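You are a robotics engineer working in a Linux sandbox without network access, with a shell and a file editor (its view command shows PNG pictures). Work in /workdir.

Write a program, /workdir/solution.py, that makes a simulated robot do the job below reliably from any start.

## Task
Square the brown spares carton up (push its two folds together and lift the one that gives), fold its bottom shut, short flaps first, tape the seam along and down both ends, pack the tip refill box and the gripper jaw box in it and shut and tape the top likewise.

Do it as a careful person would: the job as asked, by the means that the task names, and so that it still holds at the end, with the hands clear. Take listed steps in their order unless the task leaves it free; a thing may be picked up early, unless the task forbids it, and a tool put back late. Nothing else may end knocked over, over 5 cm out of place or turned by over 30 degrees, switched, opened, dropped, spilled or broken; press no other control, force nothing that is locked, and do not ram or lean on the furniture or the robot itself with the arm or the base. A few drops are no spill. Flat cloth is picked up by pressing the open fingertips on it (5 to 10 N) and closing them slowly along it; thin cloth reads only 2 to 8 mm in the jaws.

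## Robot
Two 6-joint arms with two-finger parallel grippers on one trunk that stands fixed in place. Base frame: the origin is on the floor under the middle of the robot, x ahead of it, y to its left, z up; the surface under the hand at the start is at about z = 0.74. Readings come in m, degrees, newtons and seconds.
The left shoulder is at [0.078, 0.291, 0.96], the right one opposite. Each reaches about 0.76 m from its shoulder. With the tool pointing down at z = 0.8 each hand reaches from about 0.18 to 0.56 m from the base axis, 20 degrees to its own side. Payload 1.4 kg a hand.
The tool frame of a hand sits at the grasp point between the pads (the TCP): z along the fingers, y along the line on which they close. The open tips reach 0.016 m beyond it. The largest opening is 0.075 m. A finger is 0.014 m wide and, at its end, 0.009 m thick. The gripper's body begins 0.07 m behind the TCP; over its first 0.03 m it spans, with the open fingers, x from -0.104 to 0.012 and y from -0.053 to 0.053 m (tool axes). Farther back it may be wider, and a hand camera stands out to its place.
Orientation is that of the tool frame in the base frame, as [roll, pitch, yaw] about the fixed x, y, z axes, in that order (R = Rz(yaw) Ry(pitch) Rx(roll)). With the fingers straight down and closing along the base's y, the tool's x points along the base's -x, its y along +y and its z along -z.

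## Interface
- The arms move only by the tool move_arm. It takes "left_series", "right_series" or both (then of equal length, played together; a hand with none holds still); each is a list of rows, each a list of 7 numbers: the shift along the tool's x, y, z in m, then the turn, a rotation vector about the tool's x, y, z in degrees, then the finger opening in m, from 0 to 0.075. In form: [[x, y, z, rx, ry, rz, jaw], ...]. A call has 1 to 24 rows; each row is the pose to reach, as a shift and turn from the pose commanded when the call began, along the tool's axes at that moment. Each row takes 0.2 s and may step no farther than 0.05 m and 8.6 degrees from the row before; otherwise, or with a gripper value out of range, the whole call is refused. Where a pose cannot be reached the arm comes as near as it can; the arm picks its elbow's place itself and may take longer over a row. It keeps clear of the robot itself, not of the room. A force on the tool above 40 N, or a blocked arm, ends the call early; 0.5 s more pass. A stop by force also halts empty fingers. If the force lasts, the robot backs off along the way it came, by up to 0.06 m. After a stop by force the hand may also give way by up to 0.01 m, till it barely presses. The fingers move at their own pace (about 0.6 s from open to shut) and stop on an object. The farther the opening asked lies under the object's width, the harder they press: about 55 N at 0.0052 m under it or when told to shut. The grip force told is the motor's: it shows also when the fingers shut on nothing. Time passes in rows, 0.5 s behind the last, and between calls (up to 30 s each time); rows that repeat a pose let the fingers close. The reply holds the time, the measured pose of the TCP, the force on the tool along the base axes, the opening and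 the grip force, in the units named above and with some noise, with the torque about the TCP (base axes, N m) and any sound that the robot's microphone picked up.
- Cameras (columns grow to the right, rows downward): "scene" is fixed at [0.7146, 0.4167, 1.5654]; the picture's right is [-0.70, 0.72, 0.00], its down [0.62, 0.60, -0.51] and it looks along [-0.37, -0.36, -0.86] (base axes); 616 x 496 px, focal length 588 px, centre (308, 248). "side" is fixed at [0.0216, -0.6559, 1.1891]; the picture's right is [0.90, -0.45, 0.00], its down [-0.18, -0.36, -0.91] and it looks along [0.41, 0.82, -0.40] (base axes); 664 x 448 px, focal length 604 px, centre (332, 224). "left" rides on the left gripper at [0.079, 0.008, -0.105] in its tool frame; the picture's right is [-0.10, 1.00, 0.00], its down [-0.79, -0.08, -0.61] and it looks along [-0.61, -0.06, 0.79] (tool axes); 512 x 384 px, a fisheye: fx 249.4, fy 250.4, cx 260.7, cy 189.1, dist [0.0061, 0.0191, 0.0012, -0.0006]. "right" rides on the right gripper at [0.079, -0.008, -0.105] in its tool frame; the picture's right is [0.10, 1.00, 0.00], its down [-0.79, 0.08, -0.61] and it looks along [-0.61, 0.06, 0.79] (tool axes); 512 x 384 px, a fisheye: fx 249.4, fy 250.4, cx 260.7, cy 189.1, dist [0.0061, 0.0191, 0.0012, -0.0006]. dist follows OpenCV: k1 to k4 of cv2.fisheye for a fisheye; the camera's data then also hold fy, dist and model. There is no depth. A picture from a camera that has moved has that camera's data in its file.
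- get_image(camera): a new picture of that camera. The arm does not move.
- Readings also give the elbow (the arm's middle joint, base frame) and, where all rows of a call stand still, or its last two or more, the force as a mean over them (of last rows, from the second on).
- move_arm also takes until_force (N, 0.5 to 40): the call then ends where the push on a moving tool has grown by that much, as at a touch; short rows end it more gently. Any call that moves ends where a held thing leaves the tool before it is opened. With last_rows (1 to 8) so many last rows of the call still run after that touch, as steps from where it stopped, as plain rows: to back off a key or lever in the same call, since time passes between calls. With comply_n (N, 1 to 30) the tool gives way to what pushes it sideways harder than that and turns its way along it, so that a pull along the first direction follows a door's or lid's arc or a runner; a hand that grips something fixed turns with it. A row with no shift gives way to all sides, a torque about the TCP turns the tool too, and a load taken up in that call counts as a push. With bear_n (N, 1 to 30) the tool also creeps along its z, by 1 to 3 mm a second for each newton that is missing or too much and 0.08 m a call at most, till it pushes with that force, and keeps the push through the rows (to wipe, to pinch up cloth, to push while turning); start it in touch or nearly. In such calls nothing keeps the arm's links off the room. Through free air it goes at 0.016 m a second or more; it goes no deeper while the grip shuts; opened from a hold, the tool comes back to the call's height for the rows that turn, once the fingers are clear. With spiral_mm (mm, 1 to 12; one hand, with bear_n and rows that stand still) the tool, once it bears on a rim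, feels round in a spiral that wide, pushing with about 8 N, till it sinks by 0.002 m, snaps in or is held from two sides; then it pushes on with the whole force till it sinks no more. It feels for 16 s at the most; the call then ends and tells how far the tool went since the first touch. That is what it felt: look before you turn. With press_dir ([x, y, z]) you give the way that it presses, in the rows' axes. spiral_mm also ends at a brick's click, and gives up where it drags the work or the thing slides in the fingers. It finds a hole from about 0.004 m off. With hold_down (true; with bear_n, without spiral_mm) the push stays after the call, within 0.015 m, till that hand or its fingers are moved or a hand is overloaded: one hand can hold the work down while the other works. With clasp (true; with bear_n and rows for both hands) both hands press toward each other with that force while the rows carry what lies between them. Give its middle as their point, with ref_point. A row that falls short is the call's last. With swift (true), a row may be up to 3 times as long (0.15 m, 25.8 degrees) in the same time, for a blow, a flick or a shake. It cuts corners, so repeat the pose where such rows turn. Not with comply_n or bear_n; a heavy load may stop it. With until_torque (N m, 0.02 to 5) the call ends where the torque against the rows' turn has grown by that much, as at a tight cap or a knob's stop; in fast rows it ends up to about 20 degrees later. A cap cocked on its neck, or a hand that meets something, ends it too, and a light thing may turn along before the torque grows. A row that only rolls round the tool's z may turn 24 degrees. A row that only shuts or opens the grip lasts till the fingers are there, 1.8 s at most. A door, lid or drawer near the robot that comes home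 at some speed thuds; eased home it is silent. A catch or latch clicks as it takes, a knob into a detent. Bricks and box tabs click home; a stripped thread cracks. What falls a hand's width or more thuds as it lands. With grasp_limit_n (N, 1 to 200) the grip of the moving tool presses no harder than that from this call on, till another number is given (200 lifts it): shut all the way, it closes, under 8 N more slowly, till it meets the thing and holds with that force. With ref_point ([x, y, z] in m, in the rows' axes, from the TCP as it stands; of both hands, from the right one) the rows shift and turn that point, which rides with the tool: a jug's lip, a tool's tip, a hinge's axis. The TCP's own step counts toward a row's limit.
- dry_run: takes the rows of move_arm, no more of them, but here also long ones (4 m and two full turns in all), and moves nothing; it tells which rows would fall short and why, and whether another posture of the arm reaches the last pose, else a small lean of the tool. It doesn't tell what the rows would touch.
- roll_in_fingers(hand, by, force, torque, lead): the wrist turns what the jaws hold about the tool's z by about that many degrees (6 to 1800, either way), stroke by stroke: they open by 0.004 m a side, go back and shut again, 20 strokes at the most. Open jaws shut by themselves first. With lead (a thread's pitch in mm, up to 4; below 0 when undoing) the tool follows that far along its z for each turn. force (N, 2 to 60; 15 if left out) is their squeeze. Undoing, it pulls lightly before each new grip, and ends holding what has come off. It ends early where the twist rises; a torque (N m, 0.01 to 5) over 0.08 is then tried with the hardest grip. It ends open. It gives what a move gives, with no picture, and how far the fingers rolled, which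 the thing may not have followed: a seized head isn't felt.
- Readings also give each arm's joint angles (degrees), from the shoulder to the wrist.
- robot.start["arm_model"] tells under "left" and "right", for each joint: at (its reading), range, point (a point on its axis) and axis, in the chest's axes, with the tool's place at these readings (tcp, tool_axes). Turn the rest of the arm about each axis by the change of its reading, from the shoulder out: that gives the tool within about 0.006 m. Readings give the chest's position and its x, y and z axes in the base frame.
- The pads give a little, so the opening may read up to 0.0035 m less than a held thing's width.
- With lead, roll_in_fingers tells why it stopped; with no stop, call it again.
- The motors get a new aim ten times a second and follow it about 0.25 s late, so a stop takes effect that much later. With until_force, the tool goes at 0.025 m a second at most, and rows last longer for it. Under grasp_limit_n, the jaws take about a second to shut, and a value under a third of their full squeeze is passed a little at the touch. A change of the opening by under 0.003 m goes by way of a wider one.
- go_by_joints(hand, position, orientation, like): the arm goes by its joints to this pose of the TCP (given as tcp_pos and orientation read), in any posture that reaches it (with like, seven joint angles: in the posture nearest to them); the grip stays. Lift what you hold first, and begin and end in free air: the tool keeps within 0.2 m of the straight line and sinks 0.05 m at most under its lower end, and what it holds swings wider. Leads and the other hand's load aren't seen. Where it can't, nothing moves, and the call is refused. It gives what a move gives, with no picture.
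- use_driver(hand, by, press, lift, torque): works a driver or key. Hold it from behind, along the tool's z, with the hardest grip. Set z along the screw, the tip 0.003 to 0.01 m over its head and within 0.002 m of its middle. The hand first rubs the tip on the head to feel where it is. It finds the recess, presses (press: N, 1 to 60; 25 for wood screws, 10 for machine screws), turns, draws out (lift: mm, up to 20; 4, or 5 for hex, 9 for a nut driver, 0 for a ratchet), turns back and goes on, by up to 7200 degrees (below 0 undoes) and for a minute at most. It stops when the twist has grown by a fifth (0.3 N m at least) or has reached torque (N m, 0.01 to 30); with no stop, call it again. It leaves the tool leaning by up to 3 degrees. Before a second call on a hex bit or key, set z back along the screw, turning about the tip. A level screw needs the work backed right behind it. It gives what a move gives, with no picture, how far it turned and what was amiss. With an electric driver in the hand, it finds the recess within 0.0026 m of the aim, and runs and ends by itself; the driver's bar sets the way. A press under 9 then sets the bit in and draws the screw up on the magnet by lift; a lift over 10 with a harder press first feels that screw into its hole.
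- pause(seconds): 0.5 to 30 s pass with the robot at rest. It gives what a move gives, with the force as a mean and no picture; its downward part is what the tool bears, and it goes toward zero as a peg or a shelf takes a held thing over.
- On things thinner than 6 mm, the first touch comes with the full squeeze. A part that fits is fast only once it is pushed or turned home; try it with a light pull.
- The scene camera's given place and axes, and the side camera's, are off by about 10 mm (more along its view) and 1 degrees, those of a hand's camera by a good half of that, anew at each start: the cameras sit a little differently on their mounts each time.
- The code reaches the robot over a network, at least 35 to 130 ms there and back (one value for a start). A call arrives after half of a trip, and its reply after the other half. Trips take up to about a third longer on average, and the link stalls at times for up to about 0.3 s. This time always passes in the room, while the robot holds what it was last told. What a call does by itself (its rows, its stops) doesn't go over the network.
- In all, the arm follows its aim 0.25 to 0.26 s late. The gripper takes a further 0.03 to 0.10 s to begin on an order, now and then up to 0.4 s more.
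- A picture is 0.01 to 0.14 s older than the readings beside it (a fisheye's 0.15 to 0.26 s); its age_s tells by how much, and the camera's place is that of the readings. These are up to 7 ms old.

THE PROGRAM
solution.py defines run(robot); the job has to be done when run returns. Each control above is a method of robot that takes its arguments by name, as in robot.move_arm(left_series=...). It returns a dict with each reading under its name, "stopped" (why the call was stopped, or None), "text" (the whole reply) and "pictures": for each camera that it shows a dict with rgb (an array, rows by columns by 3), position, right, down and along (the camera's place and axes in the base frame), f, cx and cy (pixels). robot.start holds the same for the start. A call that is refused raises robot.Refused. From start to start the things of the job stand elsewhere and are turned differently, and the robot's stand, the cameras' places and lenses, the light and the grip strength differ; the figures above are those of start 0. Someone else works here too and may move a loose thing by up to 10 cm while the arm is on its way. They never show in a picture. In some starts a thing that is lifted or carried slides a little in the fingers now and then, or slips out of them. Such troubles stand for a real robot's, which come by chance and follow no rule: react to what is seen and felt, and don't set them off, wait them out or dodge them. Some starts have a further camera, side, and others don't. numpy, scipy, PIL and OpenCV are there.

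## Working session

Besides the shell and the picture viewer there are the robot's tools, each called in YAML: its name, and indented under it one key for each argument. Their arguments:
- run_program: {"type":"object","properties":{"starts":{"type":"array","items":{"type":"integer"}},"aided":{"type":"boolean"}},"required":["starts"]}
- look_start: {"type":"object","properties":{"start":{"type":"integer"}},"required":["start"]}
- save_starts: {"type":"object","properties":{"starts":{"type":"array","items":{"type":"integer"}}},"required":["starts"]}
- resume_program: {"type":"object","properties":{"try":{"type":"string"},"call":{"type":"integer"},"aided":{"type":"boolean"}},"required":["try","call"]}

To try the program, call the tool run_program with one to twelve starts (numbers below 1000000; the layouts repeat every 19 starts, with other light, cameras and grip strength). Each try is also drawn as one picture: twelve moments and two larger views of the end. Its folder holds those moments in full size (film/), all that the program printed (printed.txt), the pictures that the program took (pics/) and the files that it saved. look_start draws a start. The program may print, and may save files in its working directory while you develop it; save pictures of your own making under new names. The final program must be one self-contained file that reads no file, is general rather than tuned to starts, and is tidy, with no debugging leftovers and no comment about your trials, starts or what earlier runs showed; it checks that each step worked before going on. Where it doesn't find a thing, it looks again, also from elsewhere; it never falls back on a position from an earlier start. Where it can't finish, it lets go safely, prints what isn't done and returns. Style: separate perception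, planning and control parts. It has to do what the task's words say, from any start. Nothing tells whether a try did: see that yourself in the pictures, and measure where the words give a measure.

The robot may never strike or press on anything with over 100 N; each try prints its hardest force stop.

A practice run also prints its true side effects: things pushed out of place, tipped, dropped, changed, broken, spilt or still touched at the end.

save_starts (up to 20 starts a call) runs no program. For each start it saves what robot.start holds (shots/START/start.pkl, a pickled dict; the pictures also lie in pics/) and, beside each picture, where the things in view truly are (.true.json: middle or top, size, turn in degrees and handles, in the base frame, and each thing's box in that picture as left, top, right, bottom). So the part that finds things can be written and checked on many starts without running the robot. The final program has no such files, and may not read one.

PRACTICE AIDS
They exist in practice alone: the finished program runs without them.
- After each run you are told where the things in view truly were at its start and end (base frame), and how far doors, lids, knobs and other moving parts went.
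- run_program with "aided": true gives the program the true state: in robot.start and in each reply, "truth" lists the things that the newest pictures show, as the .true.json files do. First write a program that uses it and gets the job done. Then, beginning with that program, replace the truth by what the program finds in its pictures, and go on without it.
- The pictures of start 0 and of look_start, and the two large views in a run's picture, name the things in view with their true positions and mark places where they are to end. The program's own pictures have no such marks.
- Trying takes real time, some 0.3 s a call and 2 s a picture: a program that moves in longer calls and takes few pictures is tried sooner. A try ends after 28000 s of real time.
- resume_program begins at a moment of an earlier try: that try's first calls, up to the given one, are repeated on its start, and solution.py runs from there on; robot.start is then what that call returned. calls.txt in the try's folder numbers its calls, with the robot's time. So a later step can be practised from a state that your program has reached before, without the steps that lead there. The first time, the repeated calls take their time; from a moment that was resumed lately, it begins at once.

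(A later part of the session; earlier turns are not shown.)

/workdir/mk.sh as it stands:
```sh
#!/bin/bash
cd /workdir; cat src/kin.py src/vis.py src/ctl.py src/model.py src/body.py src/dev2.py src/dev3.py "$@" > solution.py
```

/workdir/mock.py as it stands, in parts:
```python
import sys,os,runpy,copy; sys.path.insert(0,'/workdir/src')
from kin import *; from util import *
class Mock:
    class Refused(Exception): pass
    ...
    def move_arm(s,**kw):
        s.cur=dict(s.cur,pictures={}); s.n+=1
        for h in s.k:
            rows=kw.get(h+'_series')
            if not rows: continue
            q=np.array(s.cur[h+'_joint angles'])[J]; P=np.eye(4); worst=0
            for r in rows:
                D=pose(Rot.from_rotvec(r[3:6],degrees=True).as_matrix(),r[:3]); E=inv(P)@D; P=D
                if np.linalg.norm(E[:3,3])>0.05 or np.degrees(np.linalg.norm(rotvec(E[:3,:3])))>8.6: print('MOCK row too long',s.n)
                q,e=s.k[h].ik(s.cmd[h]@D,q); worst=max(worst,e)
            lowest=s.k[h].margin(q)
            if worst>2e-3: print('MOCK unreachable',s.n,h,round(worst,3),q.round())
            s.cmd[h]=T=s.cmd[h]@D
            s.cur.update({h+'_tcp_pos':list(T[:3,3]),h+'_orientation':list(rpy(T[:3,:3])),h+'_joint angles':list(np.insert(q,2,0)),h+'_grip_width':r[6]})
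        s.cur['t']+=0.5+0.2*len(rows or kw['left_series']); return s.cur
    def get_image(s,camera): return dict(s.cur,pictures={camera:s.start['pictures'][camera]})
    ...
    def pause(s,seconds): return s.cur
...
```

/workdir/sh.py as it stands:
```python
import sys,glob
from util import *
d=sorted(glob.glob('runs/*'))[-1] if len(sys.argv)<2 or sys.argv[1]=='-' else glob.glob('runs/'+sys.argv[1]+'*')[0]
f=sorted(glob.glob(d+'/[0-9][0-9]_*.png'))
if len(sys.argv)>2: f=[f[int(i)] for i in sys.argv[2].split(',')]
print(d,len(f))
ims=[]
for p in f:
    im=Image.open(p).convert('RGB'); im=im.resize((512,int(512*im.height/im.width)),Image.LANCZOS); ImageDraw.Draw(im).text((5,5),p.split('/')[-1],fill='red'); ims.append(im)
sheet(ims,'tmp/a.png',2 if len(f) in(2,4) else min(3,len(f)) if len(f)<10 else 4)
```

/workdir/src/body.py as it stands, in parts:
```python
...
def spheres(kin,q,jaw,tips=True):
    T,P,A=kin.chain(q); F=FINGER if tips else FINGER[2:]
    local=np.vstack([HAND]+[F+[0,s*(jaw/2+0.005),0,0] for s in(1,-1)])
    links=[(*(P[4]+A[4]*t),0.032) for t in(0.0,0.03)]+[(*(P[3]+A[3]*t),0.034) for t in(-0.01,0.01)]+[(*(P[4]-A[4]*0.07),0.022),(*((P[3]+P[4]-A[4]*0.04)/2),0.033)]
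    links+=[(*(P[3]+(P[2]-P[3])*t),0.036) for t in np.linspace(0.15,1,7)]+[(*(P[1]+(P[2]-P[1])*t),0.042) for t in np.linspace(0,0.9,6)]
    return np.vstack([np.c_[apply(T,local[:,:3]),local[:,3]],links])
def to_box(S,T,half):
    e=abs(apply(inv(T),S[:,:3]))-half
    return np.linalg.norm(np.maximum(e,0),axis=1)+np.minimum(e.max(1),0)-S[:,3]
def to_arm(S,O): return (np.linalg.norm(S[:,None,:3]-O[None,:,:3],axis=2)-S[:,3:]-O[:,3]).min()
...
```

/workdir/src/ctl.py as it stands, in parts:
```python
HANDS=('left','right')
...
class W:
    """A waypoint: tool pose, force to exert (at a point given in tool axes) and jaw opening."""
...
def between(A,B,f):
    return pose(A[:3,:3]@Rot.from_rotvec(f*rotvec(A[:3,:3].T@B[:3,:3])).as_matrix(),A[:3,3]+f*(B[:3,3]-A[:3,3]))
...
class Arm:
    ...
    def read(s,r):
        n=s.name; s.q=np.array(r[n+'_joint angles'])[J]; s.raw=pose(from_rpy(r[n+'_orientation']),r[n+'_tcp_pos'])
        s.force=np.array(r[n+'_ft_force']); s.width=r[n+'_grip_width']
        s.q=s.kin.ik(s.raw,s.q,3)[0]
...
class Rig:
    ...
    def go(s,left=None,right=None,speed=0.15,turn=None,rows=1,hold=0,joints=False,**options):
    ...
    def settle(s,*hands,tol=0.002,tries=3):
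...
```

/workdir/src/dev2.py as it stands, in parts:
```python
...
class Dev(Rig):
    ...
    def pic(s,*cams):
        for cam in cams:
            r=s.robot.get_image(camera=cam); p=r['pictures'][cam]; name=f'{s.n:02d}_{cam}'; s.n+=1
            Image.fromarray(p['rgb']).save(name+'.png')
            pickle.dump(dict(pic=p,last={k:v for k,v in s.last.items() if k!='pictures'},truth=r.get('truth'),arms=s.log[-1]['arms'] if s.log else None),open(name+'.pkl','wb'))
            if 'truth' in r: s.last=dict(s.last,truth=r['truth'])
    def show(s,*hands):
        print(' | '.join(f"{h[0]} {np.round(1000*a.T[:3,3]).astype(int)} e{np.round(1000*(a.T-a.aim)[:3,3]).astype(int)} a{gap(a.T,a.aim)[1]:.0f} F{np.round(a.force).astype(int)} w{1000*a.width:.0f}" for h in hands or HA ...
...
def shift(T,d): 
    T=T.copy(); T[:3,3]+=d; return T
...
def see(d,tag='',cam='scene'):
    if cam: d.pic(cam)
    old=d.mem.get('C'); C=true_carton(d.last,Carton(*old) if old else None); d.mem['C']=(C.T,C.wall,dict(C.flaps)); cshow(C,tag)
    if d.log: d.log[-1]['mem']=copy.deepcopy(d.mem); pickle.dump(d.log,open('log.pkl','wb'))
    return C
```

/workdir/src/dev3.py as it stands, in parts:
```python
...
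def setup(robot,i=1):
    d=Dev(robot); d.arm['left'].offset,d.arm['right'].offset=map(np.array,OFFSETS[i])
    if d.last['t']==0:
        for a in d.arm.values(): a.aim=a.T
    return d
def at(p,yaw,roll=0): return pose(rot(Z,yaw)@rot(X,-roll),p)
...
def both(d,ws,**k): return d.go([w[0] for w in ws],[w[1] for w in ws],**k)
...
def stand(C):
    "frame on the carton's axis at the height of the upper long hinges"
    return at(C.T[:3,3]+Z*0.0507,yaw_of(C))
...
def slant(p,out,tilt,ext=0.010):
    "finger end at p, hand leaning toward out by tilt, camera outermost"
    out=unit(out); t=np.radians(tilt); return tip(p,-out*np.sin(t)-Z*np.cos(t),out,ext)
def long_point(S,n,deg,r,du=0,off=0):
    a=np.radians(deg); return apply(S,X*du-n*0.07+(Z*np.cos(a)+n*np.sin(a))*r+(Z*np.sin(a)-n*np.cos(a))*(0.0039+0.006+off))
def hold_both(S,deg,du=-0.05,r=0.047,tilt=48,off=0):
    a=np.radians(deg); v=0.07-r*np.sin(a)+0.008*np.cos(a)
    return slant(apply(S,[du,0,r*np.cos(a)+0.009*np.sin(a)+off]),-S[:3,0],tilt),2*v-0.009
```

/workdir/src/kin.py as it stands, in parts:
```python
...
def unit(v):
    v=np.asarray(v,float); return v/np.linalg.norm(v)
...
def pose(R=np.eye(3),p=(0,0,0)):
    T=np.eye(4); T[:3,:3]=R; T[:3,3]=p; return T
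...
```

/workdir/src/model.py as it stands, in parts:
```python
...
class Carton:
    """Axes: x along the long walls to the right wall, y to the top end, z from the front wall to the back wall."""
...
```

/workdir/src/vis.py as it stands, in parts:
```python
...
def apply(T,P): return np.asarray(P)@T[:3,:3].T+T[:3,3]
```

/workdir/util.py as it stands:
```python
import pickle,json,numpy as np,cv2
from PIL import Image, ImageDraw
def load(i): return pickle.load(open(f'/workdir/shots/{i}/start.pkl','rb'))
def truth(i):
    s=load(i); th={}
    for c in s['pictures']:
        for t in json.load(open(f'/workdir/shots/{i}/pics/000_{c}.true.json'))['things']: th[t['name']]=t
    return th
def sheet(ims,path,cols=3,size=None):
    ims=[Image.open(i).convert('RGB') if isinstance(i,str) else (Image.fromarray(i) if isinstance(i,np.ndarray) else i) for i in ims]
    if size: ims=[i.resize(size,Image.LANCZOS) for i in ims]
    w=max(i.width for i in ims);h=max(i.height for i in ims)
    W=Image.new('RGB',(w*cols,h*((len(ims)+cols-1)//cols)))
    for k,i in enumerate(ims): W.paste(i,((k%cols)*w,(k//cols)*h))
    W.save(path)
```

View /workdir/tmp/a.png

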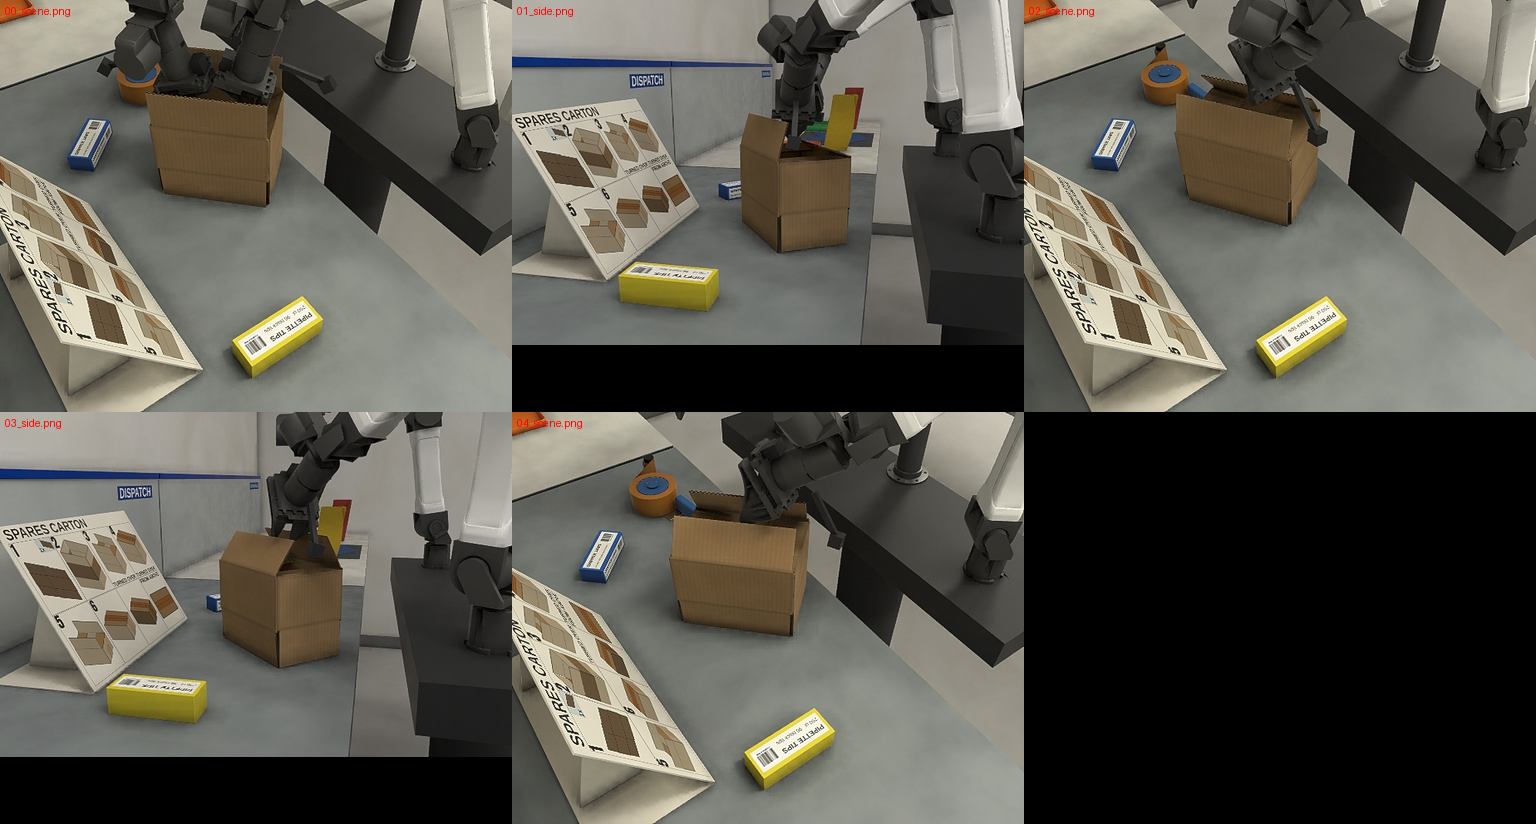

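```bash
cd /workdir
python3 - <<'E'
s=open('mock.py').read()
s=s.replace("from kin import *; from util import *","from kin import *; from util import *\nexec(open('/workdir/src/vis.py').read()+open('/workdir/src/body.py').read())")
s=s.replace("        for h in s.k:\n            rows=kw.get(h+'_series')","        track={h:[(np.array(s.cur[h+'_joint angles'])[J],s.cur[h+'_grip_width'])] for h in s.k}\n        for h in s.k:\n            rows=kw.get(h+'_series')")
s=s.replace("worst=max(worst,e)","worst=max(worst,e); track[h].append((q,r[6]))")
s=s.replace("        s.cur['t']+=","""        SS=[[spheres(s.k[h],*track[h][min(i,len(track[h])-1)]) for h in s.k] for i in range(1,max(map(len,track.values())))]
        g=[to_arm(*p) for p in SS]
        if min(g)<0.008: print('MOCK arms',s.n,'row',np.argmin(g),'of',len(g),round(min(g),3))
        g=[to_box(np.vstack([a[:-6],b[:-6]]),pose(p=[0.0,0,0.83]),np.array([0.14,0.5,0.04])).min() for a,b in SS]
        if min(g)<0.008: print('MOCK plate',s.n,round(min(g),3))
        s.cur['t']+=""")
open('mock.py','w').write(s)
E
cat >> src/dev3.py <<'E'
def turn_to(d,S,S1,depth=0.025,N=5):
    def P(S,g,N,dz=0):
        return [W(slant(apply(S,[k*(0.109+0.006+g),0,dz-depth]),unit([-0.1,-k,0])+0.35*k*S[:3,0],50),-k*N*S[:3,0],0) for k in(-1,1)]
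    d.go(*P(S,0.03,0,0.06),joints=True); d.go(*P(S,0.02,0)); d.go(*P(S,0,0),speed=0.04); d.go(*P(S,0,N),speed=0.04)
    both(d,[P(between(S,S1,f),0,N) for f in np.linspace(0,1,5)[1:]],speed=0.07,turn=3); d.go(*P(S1,0,0),speed=0.04); both(d,[P(S1,0.03,0),P(S1,0.03,0,0.08)],speed=0.1)
def flap_push(S,n,deg,N): a=np.radians(deg); return N*(S[:3,:3]@(n*np.cos(a)-Z*np.sin(a)))
E
cat > exp16.py <<'E'
RESUME='027_start1'
def run(robot):
    d=setup(robot); L,R=d.arm['left'],d.arm['right']
    C=see(d,'stand',None); S=stand(C)
    turn_to(d,S,at([0.39,-0.02,S[2,3]],-45)); C=see(d,'turned'); S=stand(C); u,v=S[:3,0],S[:3,1]
    left=lambda p,jaw,F=(0,0,0):W(slant(apply(S,p),-u,50),F,jaw)
    front=lambda a,N,off=0,r=0.052:W(slant(long_point(S,Y,a,r,-0.04+0.07*max(0,a-45)/45,off),-v,55),flap_push(S,Y,a,N),0)
    d.go(left([-0.17,0.058,0.09],0.065),W(shift(front(0,0,0.04).T,0.06*Z)),joints=True)
    d.go(left([-0.06,0.058,0.09],0.065),front(0,0,0.02)); d.go(left([-0.06,0.058,0.003],0.065),speed=0.08); d.settle(*HANDS); d.go(left([-0.06,0.0475,0.003],0.053),front(0,0,0.003),speed=0.04); see(d,'braced','side')
    for a in((0,15,30),(45,60),(75,90)):
        d.go(W(L.aim,-v*3*np.cos(np.radians(a[-1]))),[front(b,3) for b in a],speed=0.04); d.show(); see(d,a,None)
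    d.go(right=front(90,7),speed=0.04); see(d,'anchored','side')
    back=lambda a,N,off=0,r=0.052:W(slant(long_point(S,-Y,a,r,-0.045,off+0.004*np.cos(np.radians(a))),-u+0.35*v*np.cos(np.radians(a)),50),flap_push(S,-Y,a,N),0)
    d.go([left([-0.06,0.055,0.003],0.065),left([-0.06,0.055,0.095],0.065),back(0,0,0.02,0.095),back(0,0,0.015)]); see(d,'behind',None)
    for a in((0,15,30),(45,60),(75,90)):
        d.go([back(b,3) for b in a],speed=0.04); d.show(); see(d,a,None)
    d.pic('side','scene')
E
./mk.sh exp16.py; python3 mock.py 1 027_start1 | grep -v 'yaw-\|^l '; sed -i "s/C=see(d,'turned'); /C=see(d,'turned'); MOCK_C; /" exp16.py; sed -i "s/ MOCK_C;/ C=C if 'MockRun' not in globals() else C;/" exp16.py; git diff --stat 2>/dev/null | tail -1; tail -1 runs/027_start1/calls.txt
```

```text
out of reach left 0.082 [ 18.  44.  50.  86.  38. -88.]
mock ok 23 203.59999999999994
76 167.4 s get_image
```

```bash
cd /workdir && sed -i "s/ C=C if 'MockRun' not in globals() else C;//" exp16.py && cat >> src/dev3.py <<'E'
import os
MOCK=os.getcwd()=='/tmp/mock'
_see=see
def see(d,tag='',cam='scene',expect=None):
    if not MOCK: return _see(d,tag,cam)
    if expect is not None: d.mem['C']=(expect,90.,{})
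    return Carton(*d.mem['C']) if 'C' in d.mem else _see(d,tag,cam)
E
sed -i "s/C=see(d,'turned');/C=see(d,'turned',expect=at([0.39,-0.02,0.861],-45,90));/" exp16.py; ./mk.sh exp16.py; python3 mock.py 1 027_start1 | grep -v 'yaw-\|^l '
```

```text
mock ok 22 199.8999999999999
```

resume_program:
  try: "runs/027_start1"
  call: 72
  aided: true

```text
start 1: the program ran to its end; ended at 180 s after 27 calls; force stops 0; side effects: spares back bottom is still touched; spares front bottom is still touched; picture: runs/029_start1/film.png
truly, at the start (base frame, m): brown spares carton middle [0.455, 0.088, 0.742], turned -106.0 degrees; tip refill box middle [0.516, 0.347, 0.761], turned 1.0 degrees; brown spares carton inside top [0.412, 0.1, 0.813], turned -106.0 degrees; gripper jaw box middle [0.578, -0.242, 0.758], turned -132.0 degrees; blue tape gun middle [0.38, -0.329, 0.769], turned -82.0 degrees; brown spares carton right wall middle [0.407, -0.081, 0.744], turned to 2.0 degrees (shut 90.0, open 0.0); brown spares carton right bottom flap middle [0.328, -0.058, 0.744], turned to -0.0 degrees (shut 90.0, open 0.0); brown spares carton right top flap middle [0.486, -0.103, 0.744], turned to -0.0 degrees (shut 90.0, open 0.0); brown spares carton back wall middle [0.417, -0.047, 0.751], turned to 178.0 degrees (shut 90.0, open 0.0); brown spares carton back bottom flap middle [0.334, -0.023, 0.751], turned to 0.0 degrees (shut 90.0, open 0.0); brown spares carton left bottom flap middle [0.385, 0.144, 0.748], turned to 0.0 degrees (shut 90.0, open 0.0)
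truly, at the end (base frame, m): brown spares carton middle [0.4, -0.098, 0.857], turned -24.0 degrees; tip refill box middle [0.516, 0.347, 0.761], turned 1.0 degrees; brown spares carton inside top [0.428, -0.034, 0.905], turned -24.0 degrees; gripper jaw box middle [0.578, -0.242, 0.758], turned -132.0 degrees; brown spares carton front bottom flap middle [0.413, -0.068, 0.909], turned to 90.5 degrees (shut 90.0, open 0.0); brown spares carton back bottom flap middle [0.453, 0.009, 0.942], turned to 35.5 degrees (shut 90.0, open 0.0); brown spares carton left bottom flap middle [0.364, -0.008, 0.902], turned to 97.2 degrees (shut 90.0, open 0.0); brown spares carton right bottom flap middle [0.496, -0.063, 0.902], turned to 97.3 degrees (shut 90.0, open 0.0); brown spares carton left wall middle [0.333, 0.009, 0.86], turned to 87.6 degrees (shut 90.0, open 0.0); brown spares carton back wall middle [0.462, 0.031, 0.863], turned to 92.5 degrees (shut 90.0, open 0.0); brown spares carton right wall middle [0.529, -0.076, 0.86], turned to 87.6 degrees (shut 90.0, open 0.0); brown spares carton front top flap middle [0.406, -0.085, 0.773], turned to 18.7 degrees (shut 90.0, open 0.0); brown spares carton left top flap middle [0.334, 0.012, 0.778], turned to -0.2 degrees (shut 90.0, open 0.0); brown spares carton back top flap middle [0.464, 0.034, 0.777], turned to -0.1 degrees (shut 90.0, open 0.0); brown spares carton right top flap middle [0.53, -0.074, 0.778], turned to 0.1 degrees (shut 90.0, open 0.0); blue tape gun middle [0.38, -0.329, 0.769], turned -82.0 degrees
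truly, parts that move: brown spares carton right wall turns from 90 (shut) to 0 (open) degrees: 2 at the start, 2 to 92.6 on the way, 87.6 at the end; brown spares carton right bottom flap turns from 90 (shut) to 0 (open) degrees: -0 at the start, -0 to 161.4 on the way, 97.3 at the end; brown spares carton right top flap turns from 90 (shut) to 0 (open) degrees: -0 at the start, -0 to 0.1 on the way, 0.1 at the end; brown spares carton back wall turns from 90 (shut) to 0 (open) degrees: 178 at the start, 87.4 to 178 on the way, 92.5 at the end; brown spares carton back bottom flap turns from 90 (shut) to 0 (open) degrees: 0 at the start, -0.4 to 35.5 on the way, 35.5 at the end; brown spares carton left bottom flap turns from 90 (shut) to 0 (open) degrees: 0 at the start, 0 to 160.3 on the way, 97.2 at the end; brown spares carton left wall turns from 90 (shut) to 0 (open) degrees: 87.3 at the start, 87.2 to 92.6 on the way, 87.6 at the end; brown spares carton front bottom flap turns from 90 (shut) to 0 (open) degrees: -0.3 at the start, -0.3 to 90.5 on the way, 90.5 at the end
stand [357   4 861] yaw-89 uz0.00 v[ 0. -0. -1.] wall87 B:f-0,r98,b-0,l97 T:f-0,r-0,b1,l0
turned [393 -19 861] yaw-43 uz0.00 v[ 0.  0. -1.] wall87 B:f-0,r98,b-0,l97 T:f-1,r-0,b0,l0
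braced [393 -19 861] yaw-42 uz0.00 v[ 0. -0. -1.] wall87 B:f1,r98,b-0,l100 T:f-1,r-0,b0,l0
l [378  70 916] e[ 3  9 -6] a3 F[5 3 2] w54 | r [326 -47 965] e[  4 -10  -2] a2 F[-5 -8  4] w0
(0, 15, 30) [408 -10 861] yaw-37 uz0.00 v[ 0. -0. -1.] wall87 B:f15,r98,b1,l103 T:f-1,r-0,b5,l0
l [380  73 915] e[ 5 12 -6] a4 F[ 5  4 -1] w54 | r [347 -36 954] e[-8  0  2] a2 F[-7 -5  8] w0
(45, 60) [413  -7 861] yaw-35 uz0.00 v[ 0.  0. -1.] wall88 B:f44,r97,b1,l104 T:f-1,r-0,b6,l0
l [381  74 916] e[ 6 13 -5] a5 F[3 1 0] w53 | r [386 -43 938] e[-11  16  11] a5 F[-8 -2  7] w0
(75, 90) [437  -7 861] yaw-24 uz-0.00 v[ 0.  0. -1.] wall93 B:f72,r97,b2,l112 T:f-1,r-0,b1,l0
anchored [437  -7 861] yaw-24 uz0.00 v[ 0.  0. -1.] wall93 B:f80,r97,b2,l112 T:f-0,r-0,b0,l0
behind [438  -7 861] yaw-24 uz-0.00 v[ 0.  0. -1.] wall92 B:f80,r97,b4,l97 T:f-0,r-0,b0,l0
l [404  57 979] e[10 -1  9] a3 F[4 1 3] w0 | r [398 -55 929] e[1 4 2] a1 F[-2 -1  6] w0
(0, 15, 30) [426 -31 865] yaw-23 uz0.00 v[ 0.04  0.09 -1.  ] wall93 B:f90,r97,b6,l97 T:f13,r-0,b-0,l0
l [394  43 976] e[18  3 21] a6 F[2 4 6] w0 | r [398 -55 928] e[1 4 1] a1 F[-1 -1  7] w0
(45, 60) [423 -37 864] yaw-23 uz-0.00 v[ 0.04  0.1  -0.99] wall93 B:f90,r97,b13,l97 T:f16,r-0,b-0,l0
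l [401  34 959] e[35  5 31] a10 F[3 4 9] w0 | r [397 -56 925] e[ 0  3 -2] a1 F[-1  0  5] w0
(75, 90) [431 -34 860] yaw-23 uz0.00 v[ 0.02  0.04 -1.  ] wall87 B:f90,r97,b33,l97 T:f18,r0,b-0,l-0
```

```bash
cd /workdir && python3 sh.py
```

```text
runs/029_start1 5
```

View /workdir/tmp/a.png

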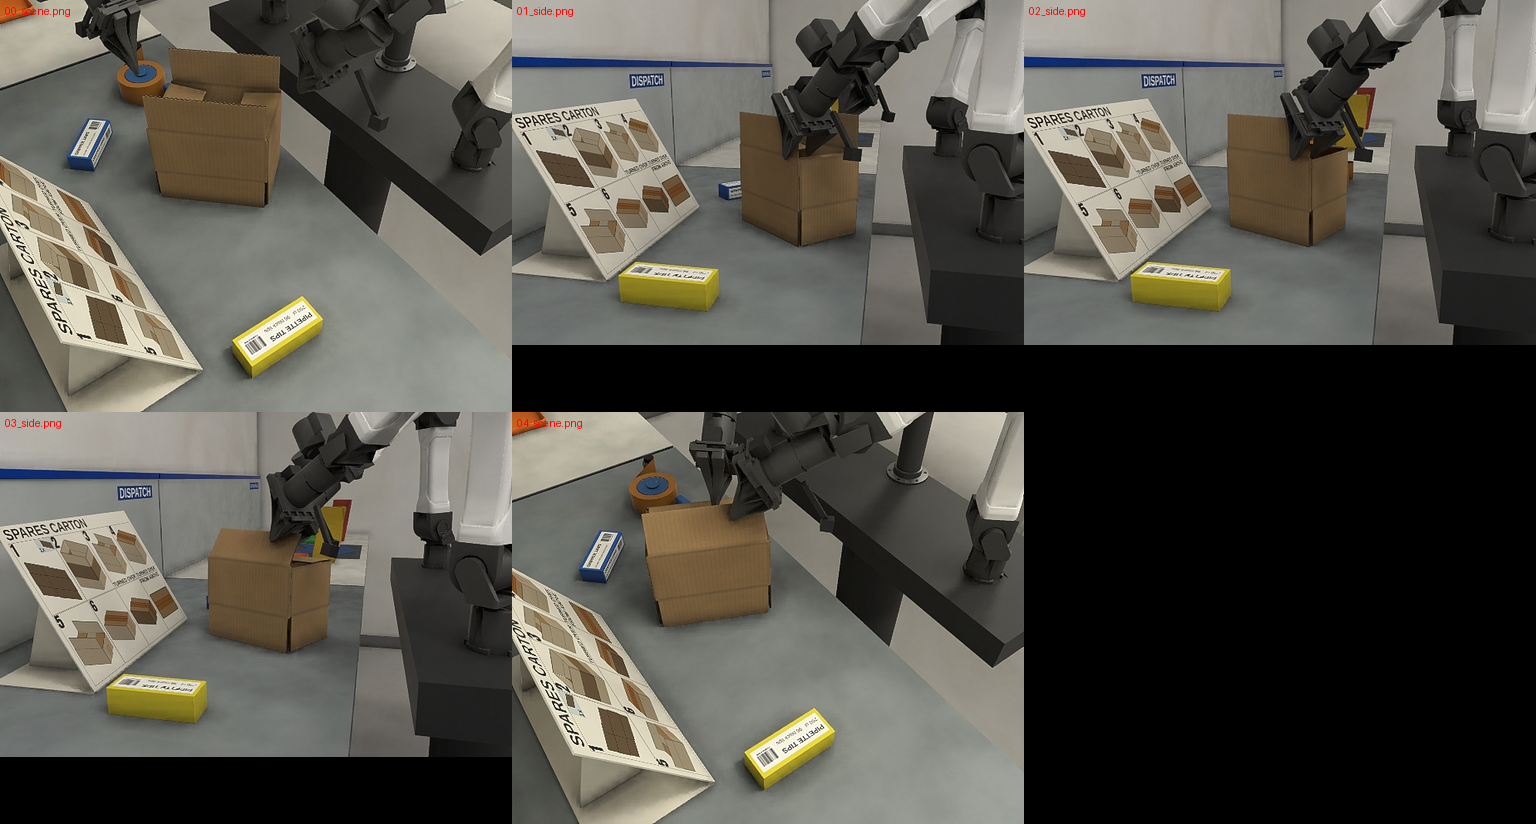

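```bash
cd /workdir; sed -n 76,82p runs/029_start1/calls.txt; cat > exp17.py <<'E'
RESUME='029_start1'
def run(robot):
    d=setup(robot); L,R=d.arm['left'],d.arm['right']
    C=see(d,'turned',None,expect=at([0.39,-0.02,0.861],-45,90)); S=stand(C); u,v=S[:3,0],S[:3,1]
    left=lambda p,jaw,F=(0,0,0):W(slant(apply(S,p),-u,50),F,jaw)
    front=lambda a,N,off=0,r=0.052:W(slant(long_point(S,Y,a,r,-0.055,off),-v,57),flap_push(S,Y,a,N),0)
    cos=lambda a:np.cos(np.radians(a))
    d.go(left([-0.17,0.058,0.09],0.065),W(shift(front(0,0,0.04).T,0.06*Z)),joints=True)
    d.go(left([-0.06,0.058,0.09],0.065),front(0,0,0.02)); d.go(left([-0.06,0.058,0.003],0.065),speed=0.08); d.settle(*HANDS); d.go(left([-0.06,0.0475,0.003],0.053),front(0,0,0.0),speed=0.04); see(d,'braced',None)
    T=L.aim
    for a in((0,15,30),(45,60),(75,88)):
        d.go([W(T,-v*6*cos(b)) for b in a],[front(b,6) for b in a],speed=0.04); d.show(); see(d,a,None)
    d.pause(4); d.go([W(T,-v*3*cos(b)) for b in (70,50)]+[T],[front(70,3),front(50,0),front(45,0,0.02)],speed=0.06)
    d.go([left([-0.06,0.055,0.003],0.065),left([-0.06,0.055,0.095],0.065)]); C=see(d,'one'); S=stand(C); u,v=S[:3,0],S[:3,1]
    back=lambda a,N,off=0,r=0.052:W(slant(long_point(S,-Y,a,r,-0.03,off+0.004*cos(a)),-u+0.5*v,50),flap_push(S,-Y,a,N),0)
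    brace=lambda g,N:W(slant(apply(S,[-0.03,-0.08-g,-0.012]),-v,57),N*v)
    d.go([back(0,0,0.02,0.1),back(0,0,0.015)],[brace(0.04,0),brace(0.015,0)]); d.settle(*HANDS); d.go(back(0,0),brace(0,0),speed=0.04); see(d,'behind',None)
    for a in((0,15,30),(45,60),(75,88)):
        d.go([back(b,6) for b in a],[brace(0,6*cos(b)) for b in a],speed=0.04); d.show(); see(d,a,None)
    d.pause(4); d.go([back(70,3),back(50,0),back(45,0,0.03)],[brace(0,1),brace(0,0),brace(0.04,0)],speed=0.06)
    d.go(right=[shift(R.aim,[0,-0.08,0.05]),slant([0.36,-0.25,1.0],-Y,10)]); C=see(d,'two'); S=stand(C)
    T,j=hold_both(S,50,off=0.03); d.go(W(T,jaw=j)); d.settle('left')
    d.go([W(T,-12*Z*np.sin(np.radians(a))*(a>50),j) for a in(50,60,70,80,90) for T,j in[hold_both(S,a)]],speed=0.04); d.show('left'); see(d,'12N',None); d.go(W(L.aim,-17*Z),speed=0.04); d.show('left'); see(d,'held','side'); d.pic('scene')
E
./mk.sh exp17.py; python3 mock.py 1 029_start1 $(sed -n 79p runs/029_start1/calls.txt | cut -d' ' -f2)| grep -v 'yaw-\|^l '
```

```text
76 145.4 s move_arm
77 148.4 s move_arm
78 149.5 s move_arm
79 151.5 s move_arm
80 151.7 s get_image
81 155.8 s move_arm
82 157.3 s move_arm
mock ok 28 190.89999999999992
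```

resume_program:
  try: "runs/029_start1"
  call: 80
  aided: true

```text
start 1: the program ran to its end; ended at 209 s after 35 calls; force stops 0; side effects: spares back bottom is still touched; spares front bottom is still touched; picture: runs/030_start1/film.png
truly, at the start (base frame, m): brown spares carton middle [0.455, 0.088, 0.742], turned -106.0 degrees; tip refill box middle [0.516, 0.347, 0.761], turned 1.0 degrees; brown spares carton inside top [0.412, 0.1, 0.813], turned -106.0 degrees; gripper jaw box middle [0.578, -0.242, 0.758], turned -132.0 degrees; blue tape gun middle [0.38, -0.329, 0.769], turned -82.0 degrees; brown spares carton right wall middle [0.407, -0.081, 0.744], turned to 2.0 degrees (shut 90.0, open 0.0); brown spares carton right bottom flap middle [0.328, -0.058, 0.744], turned to -0.0 degrees (shut 90.0, open 0.0); brown spares carton right top flap middle [0.486, -0.103, 0.744], turned to -0.0 degrees (shut 90.0, open 0.0); brown spares carton back wall middle [0.417, -0.047, 0.751], turned to 178.0 degrees (shut 90.0, open 0.0); brown spares carton back bottom flap middle [0.334, -0.023, 0.751], turned to 0.0 degrees (shut 90.0, open 0.0); brown spares carton left bottom flap middle [0.385, 0.144, 0.748], turned to 0.0 degrees (shut 90.0, open 0.0)
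truly, at the end (base frame, m): brown spares carton middle [0.348, -0.067, 0.861], turned -42.0 degrees; tip refill box middle [0.516, 0.347, 0.761], turned 1.0 degrees; brown spares carton inside top [0.396, -0.014, 0.906], turned -42.0 degrees; gripper jaw box middle [0.578, -0.242, 0.758], turned -132.0 degrees; brown spares carton left bottom flap middle [0.344, 0.03, 0.904], turned to 97.2 degrees (shut 90.0, open 0.0); brown spares carton front bottom flap middle [0.371, -0.042, 0.921], turned to 74.8 degrees (shut 90.0, open 0.0); brown spares carton back bottom flap middle [0.425, 0.01, 0.921], turned to 74.9 degrees (shut 90.0, open 0.0); brown spares carton left wall middle [0.318, 0.055, 0.861], turned to 87.2 degrees (shut 90.0, open 0.0); brown spares carton back wall middle [0.448, 0.035, 0.861], turned to 92.8 degrees (shut 90.0, open 0.0); brown spares carton right bottom flap middle [0.452, -0.063, 0.904], turned to 97.4 degrees (shut 90.0, open 0.0); brown spares carton right wall middle [0.478, -0.087, 0.861], turned to 87.2 degrees (shut 90.0, open 0.0); brown spares carton left top flap middle [0.318, 0.055, 0.779], turned to 0.0 degrees (shut 90.0, open 0.0); brown spares carton front top flap middle [0.348, -0.067, 0.775], turned to 1.6 degrees (shut 90.0, open 0.0); brown spares carton back top flap middle [0.448, 0.035, 0.775], turned to 1.1 degrees (shut 90.0, open 0.0); brown spares carton right top flap middle [0.477, -0.087, 0.779], turned to -0.0 degrees (shut 90.0, open 0.0); blue tape gun middle [0.38, -0.329, 0.769], turned -82.0 degrees
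truly, parts that move: brown spares carton right wall turns from 90 (shut) to 0 (open) degrees: 2 at the start, 2 to 87.3 on the way, 87.2 at the end; brown spares carton right bottom flap turns from 90 (shut) to 0 (open) degrees: -0 at the start, -0 to 97.5 on the way, 97.4 at the end; brown spares carton right top flap turns from 90 (shut) to 0 (open) degrees: -0 at the start, -0 to -0 on the way, -0 at the end; brown spares carton back wall turns from 90 (shut) to 0 (open) degrees: 178 at the start, 92.7 to 178 on the way, 92.8 at the end; brown spares carton back bottom flap turns from 90 (shut) to 0 (open) degrees: 0 at the start, -0.4 to 90.5 on the way, 74.9 at the end; brown spares carton left bottom flap turns from 90 (shut) to 0 (open) degrees: 0 at the start, 0 to 98 on the way, 97.2 at the end; brown spares carton front bottom flap turns from 90 (shut) to 0 (open) degrees: -0.3 at the start, -0.3 to 90.5 on the way, 74.8 at the end; brown spares carton left wall turns from 90 (shut) to 0 (open) degrees: 87.3 at the start, 87.2 to 87.3 on the way, 87.2 at the end
turned [392 -19 861] yaw-43 uz-0.00 v[-0.  0. -1.] wall87 B:f-0,r98,b-0,l97 T:f-1,r-0,b0,l0
braced [393 -18 861] yaw-43 uz-0.00 v[-0. -0. -1.] wall87 B:f2,r97,b-0,l98 T:f-0,r-0,b0,l0
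l [371  64 919] e[-4  2 -2] a2 F[5 3 0] w54 | r [309 -32 960] e[-2 -5 -7] a2 F[-5 -5  3] w0
(0, 15, 30) [395 -17 861] yaw-41 uz0.00 v[ 0. -0. -1.] wall87 B:f31,r97,b1,l98 T:f-0,r-0,b1,l0
l [373  65 919] e[-2  4 -2] a2 F[5 2 0] w53 | r [320 -19 942] e[-6 -9 -9] a3 F[-6 -5  6] w0
(45, 60) [396 -16 861] yaw-41 uz0.00 v[ 0.  0. -1.] wall87 B:f69,r97,b2,l98 T:f-2,r-0,b2,l0
l [373  65 919] e[-2  4 -3] a2 F[ 2 -1  1] w53 | r [333  -2 928] e[-1  0 -1] a1 F[0 0 8] w0
(75, 88) [395 -16 861] yaw-41 uz0.00 v[ 0.  0. -1.] wall87 B:f90,r97,b2,l98 T:f-1,r-0,b1,l0
one [394 -18 861] yaw-41 uz0.00 v[ 0.  0. -1.] wall87 B:f52,r97,b2,l98 T:f0,r-0,b0,l0
behind [395 -17 861] yaw-41 uz0.00 v[ 0.  0. -1.] wall87 B:f52,r97,b2,l98 T:f0,r-0,b1,l0
l [411  58 971] e[7 8 1] a3 F[6 7 4] w0 | r [316 -68 903] e[ 3 -2 -2] a1 F[-5 -6  0] w0
(0, 15, 30) [398 -16 864] yaw-42 uz0.00 v[ 0.03  0.03 -1.  ] wall87 B:f52,r97,b17,l98 T:f-1,r-0,b1,l0
l [399  46 954] e[11 14  0] a4 F[5 5 5] w0 | r [316 -67 903] e[ 3 -2 -2] a1 F[-4 -5  1] w0
(45, 60) [398 -16 861] yaw-42 uz0.00 v[ 0.  0. -1.] wall87 B:f52,r97,b46,l98 T:f4,r-0,b1,l0
l [386  27 925] e[ 6  5 -4] a3 F[0 0 6] w0 | r [315 -68 902] e[ 2 -2 -3] a2 F[-1 -2  0] w0
(75, 88) [398 -16 861] yaw-42 uz0.00 v[ 0.  0. -1.] wall87 B:f52,r97,b89,l98 T:f3,r-0,b1,l0
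two [398 -16 861] yaw-42 uz0.00 v[-0. -0. -1.] wall87 B:f52,r97,b52,l97 T:f2,r-0,b1,l0
l [353  25 922] e[-3  2 -5] a2 F[ 0  1 13] w36
12N [398 -16 861] yaw-42 uz-0.00 v[-0.  0. -1.] wall87 B:f90,r97,b90,l97 T:f2,r-0,b1,l0
STOP stopped in row 2 (left hand): the arm was blocked (hand on something outside); the commanded pose is now the measured one
l [367  11 940] e[ 6 -6  8] a3 F[0 0 2] w37
held [398 -16 861] yaw-42 uz-0.00 v[-0.  0. -1.] wall87 B:f75,r97,b75,l97 T:f2,r-0,b1,l0
```

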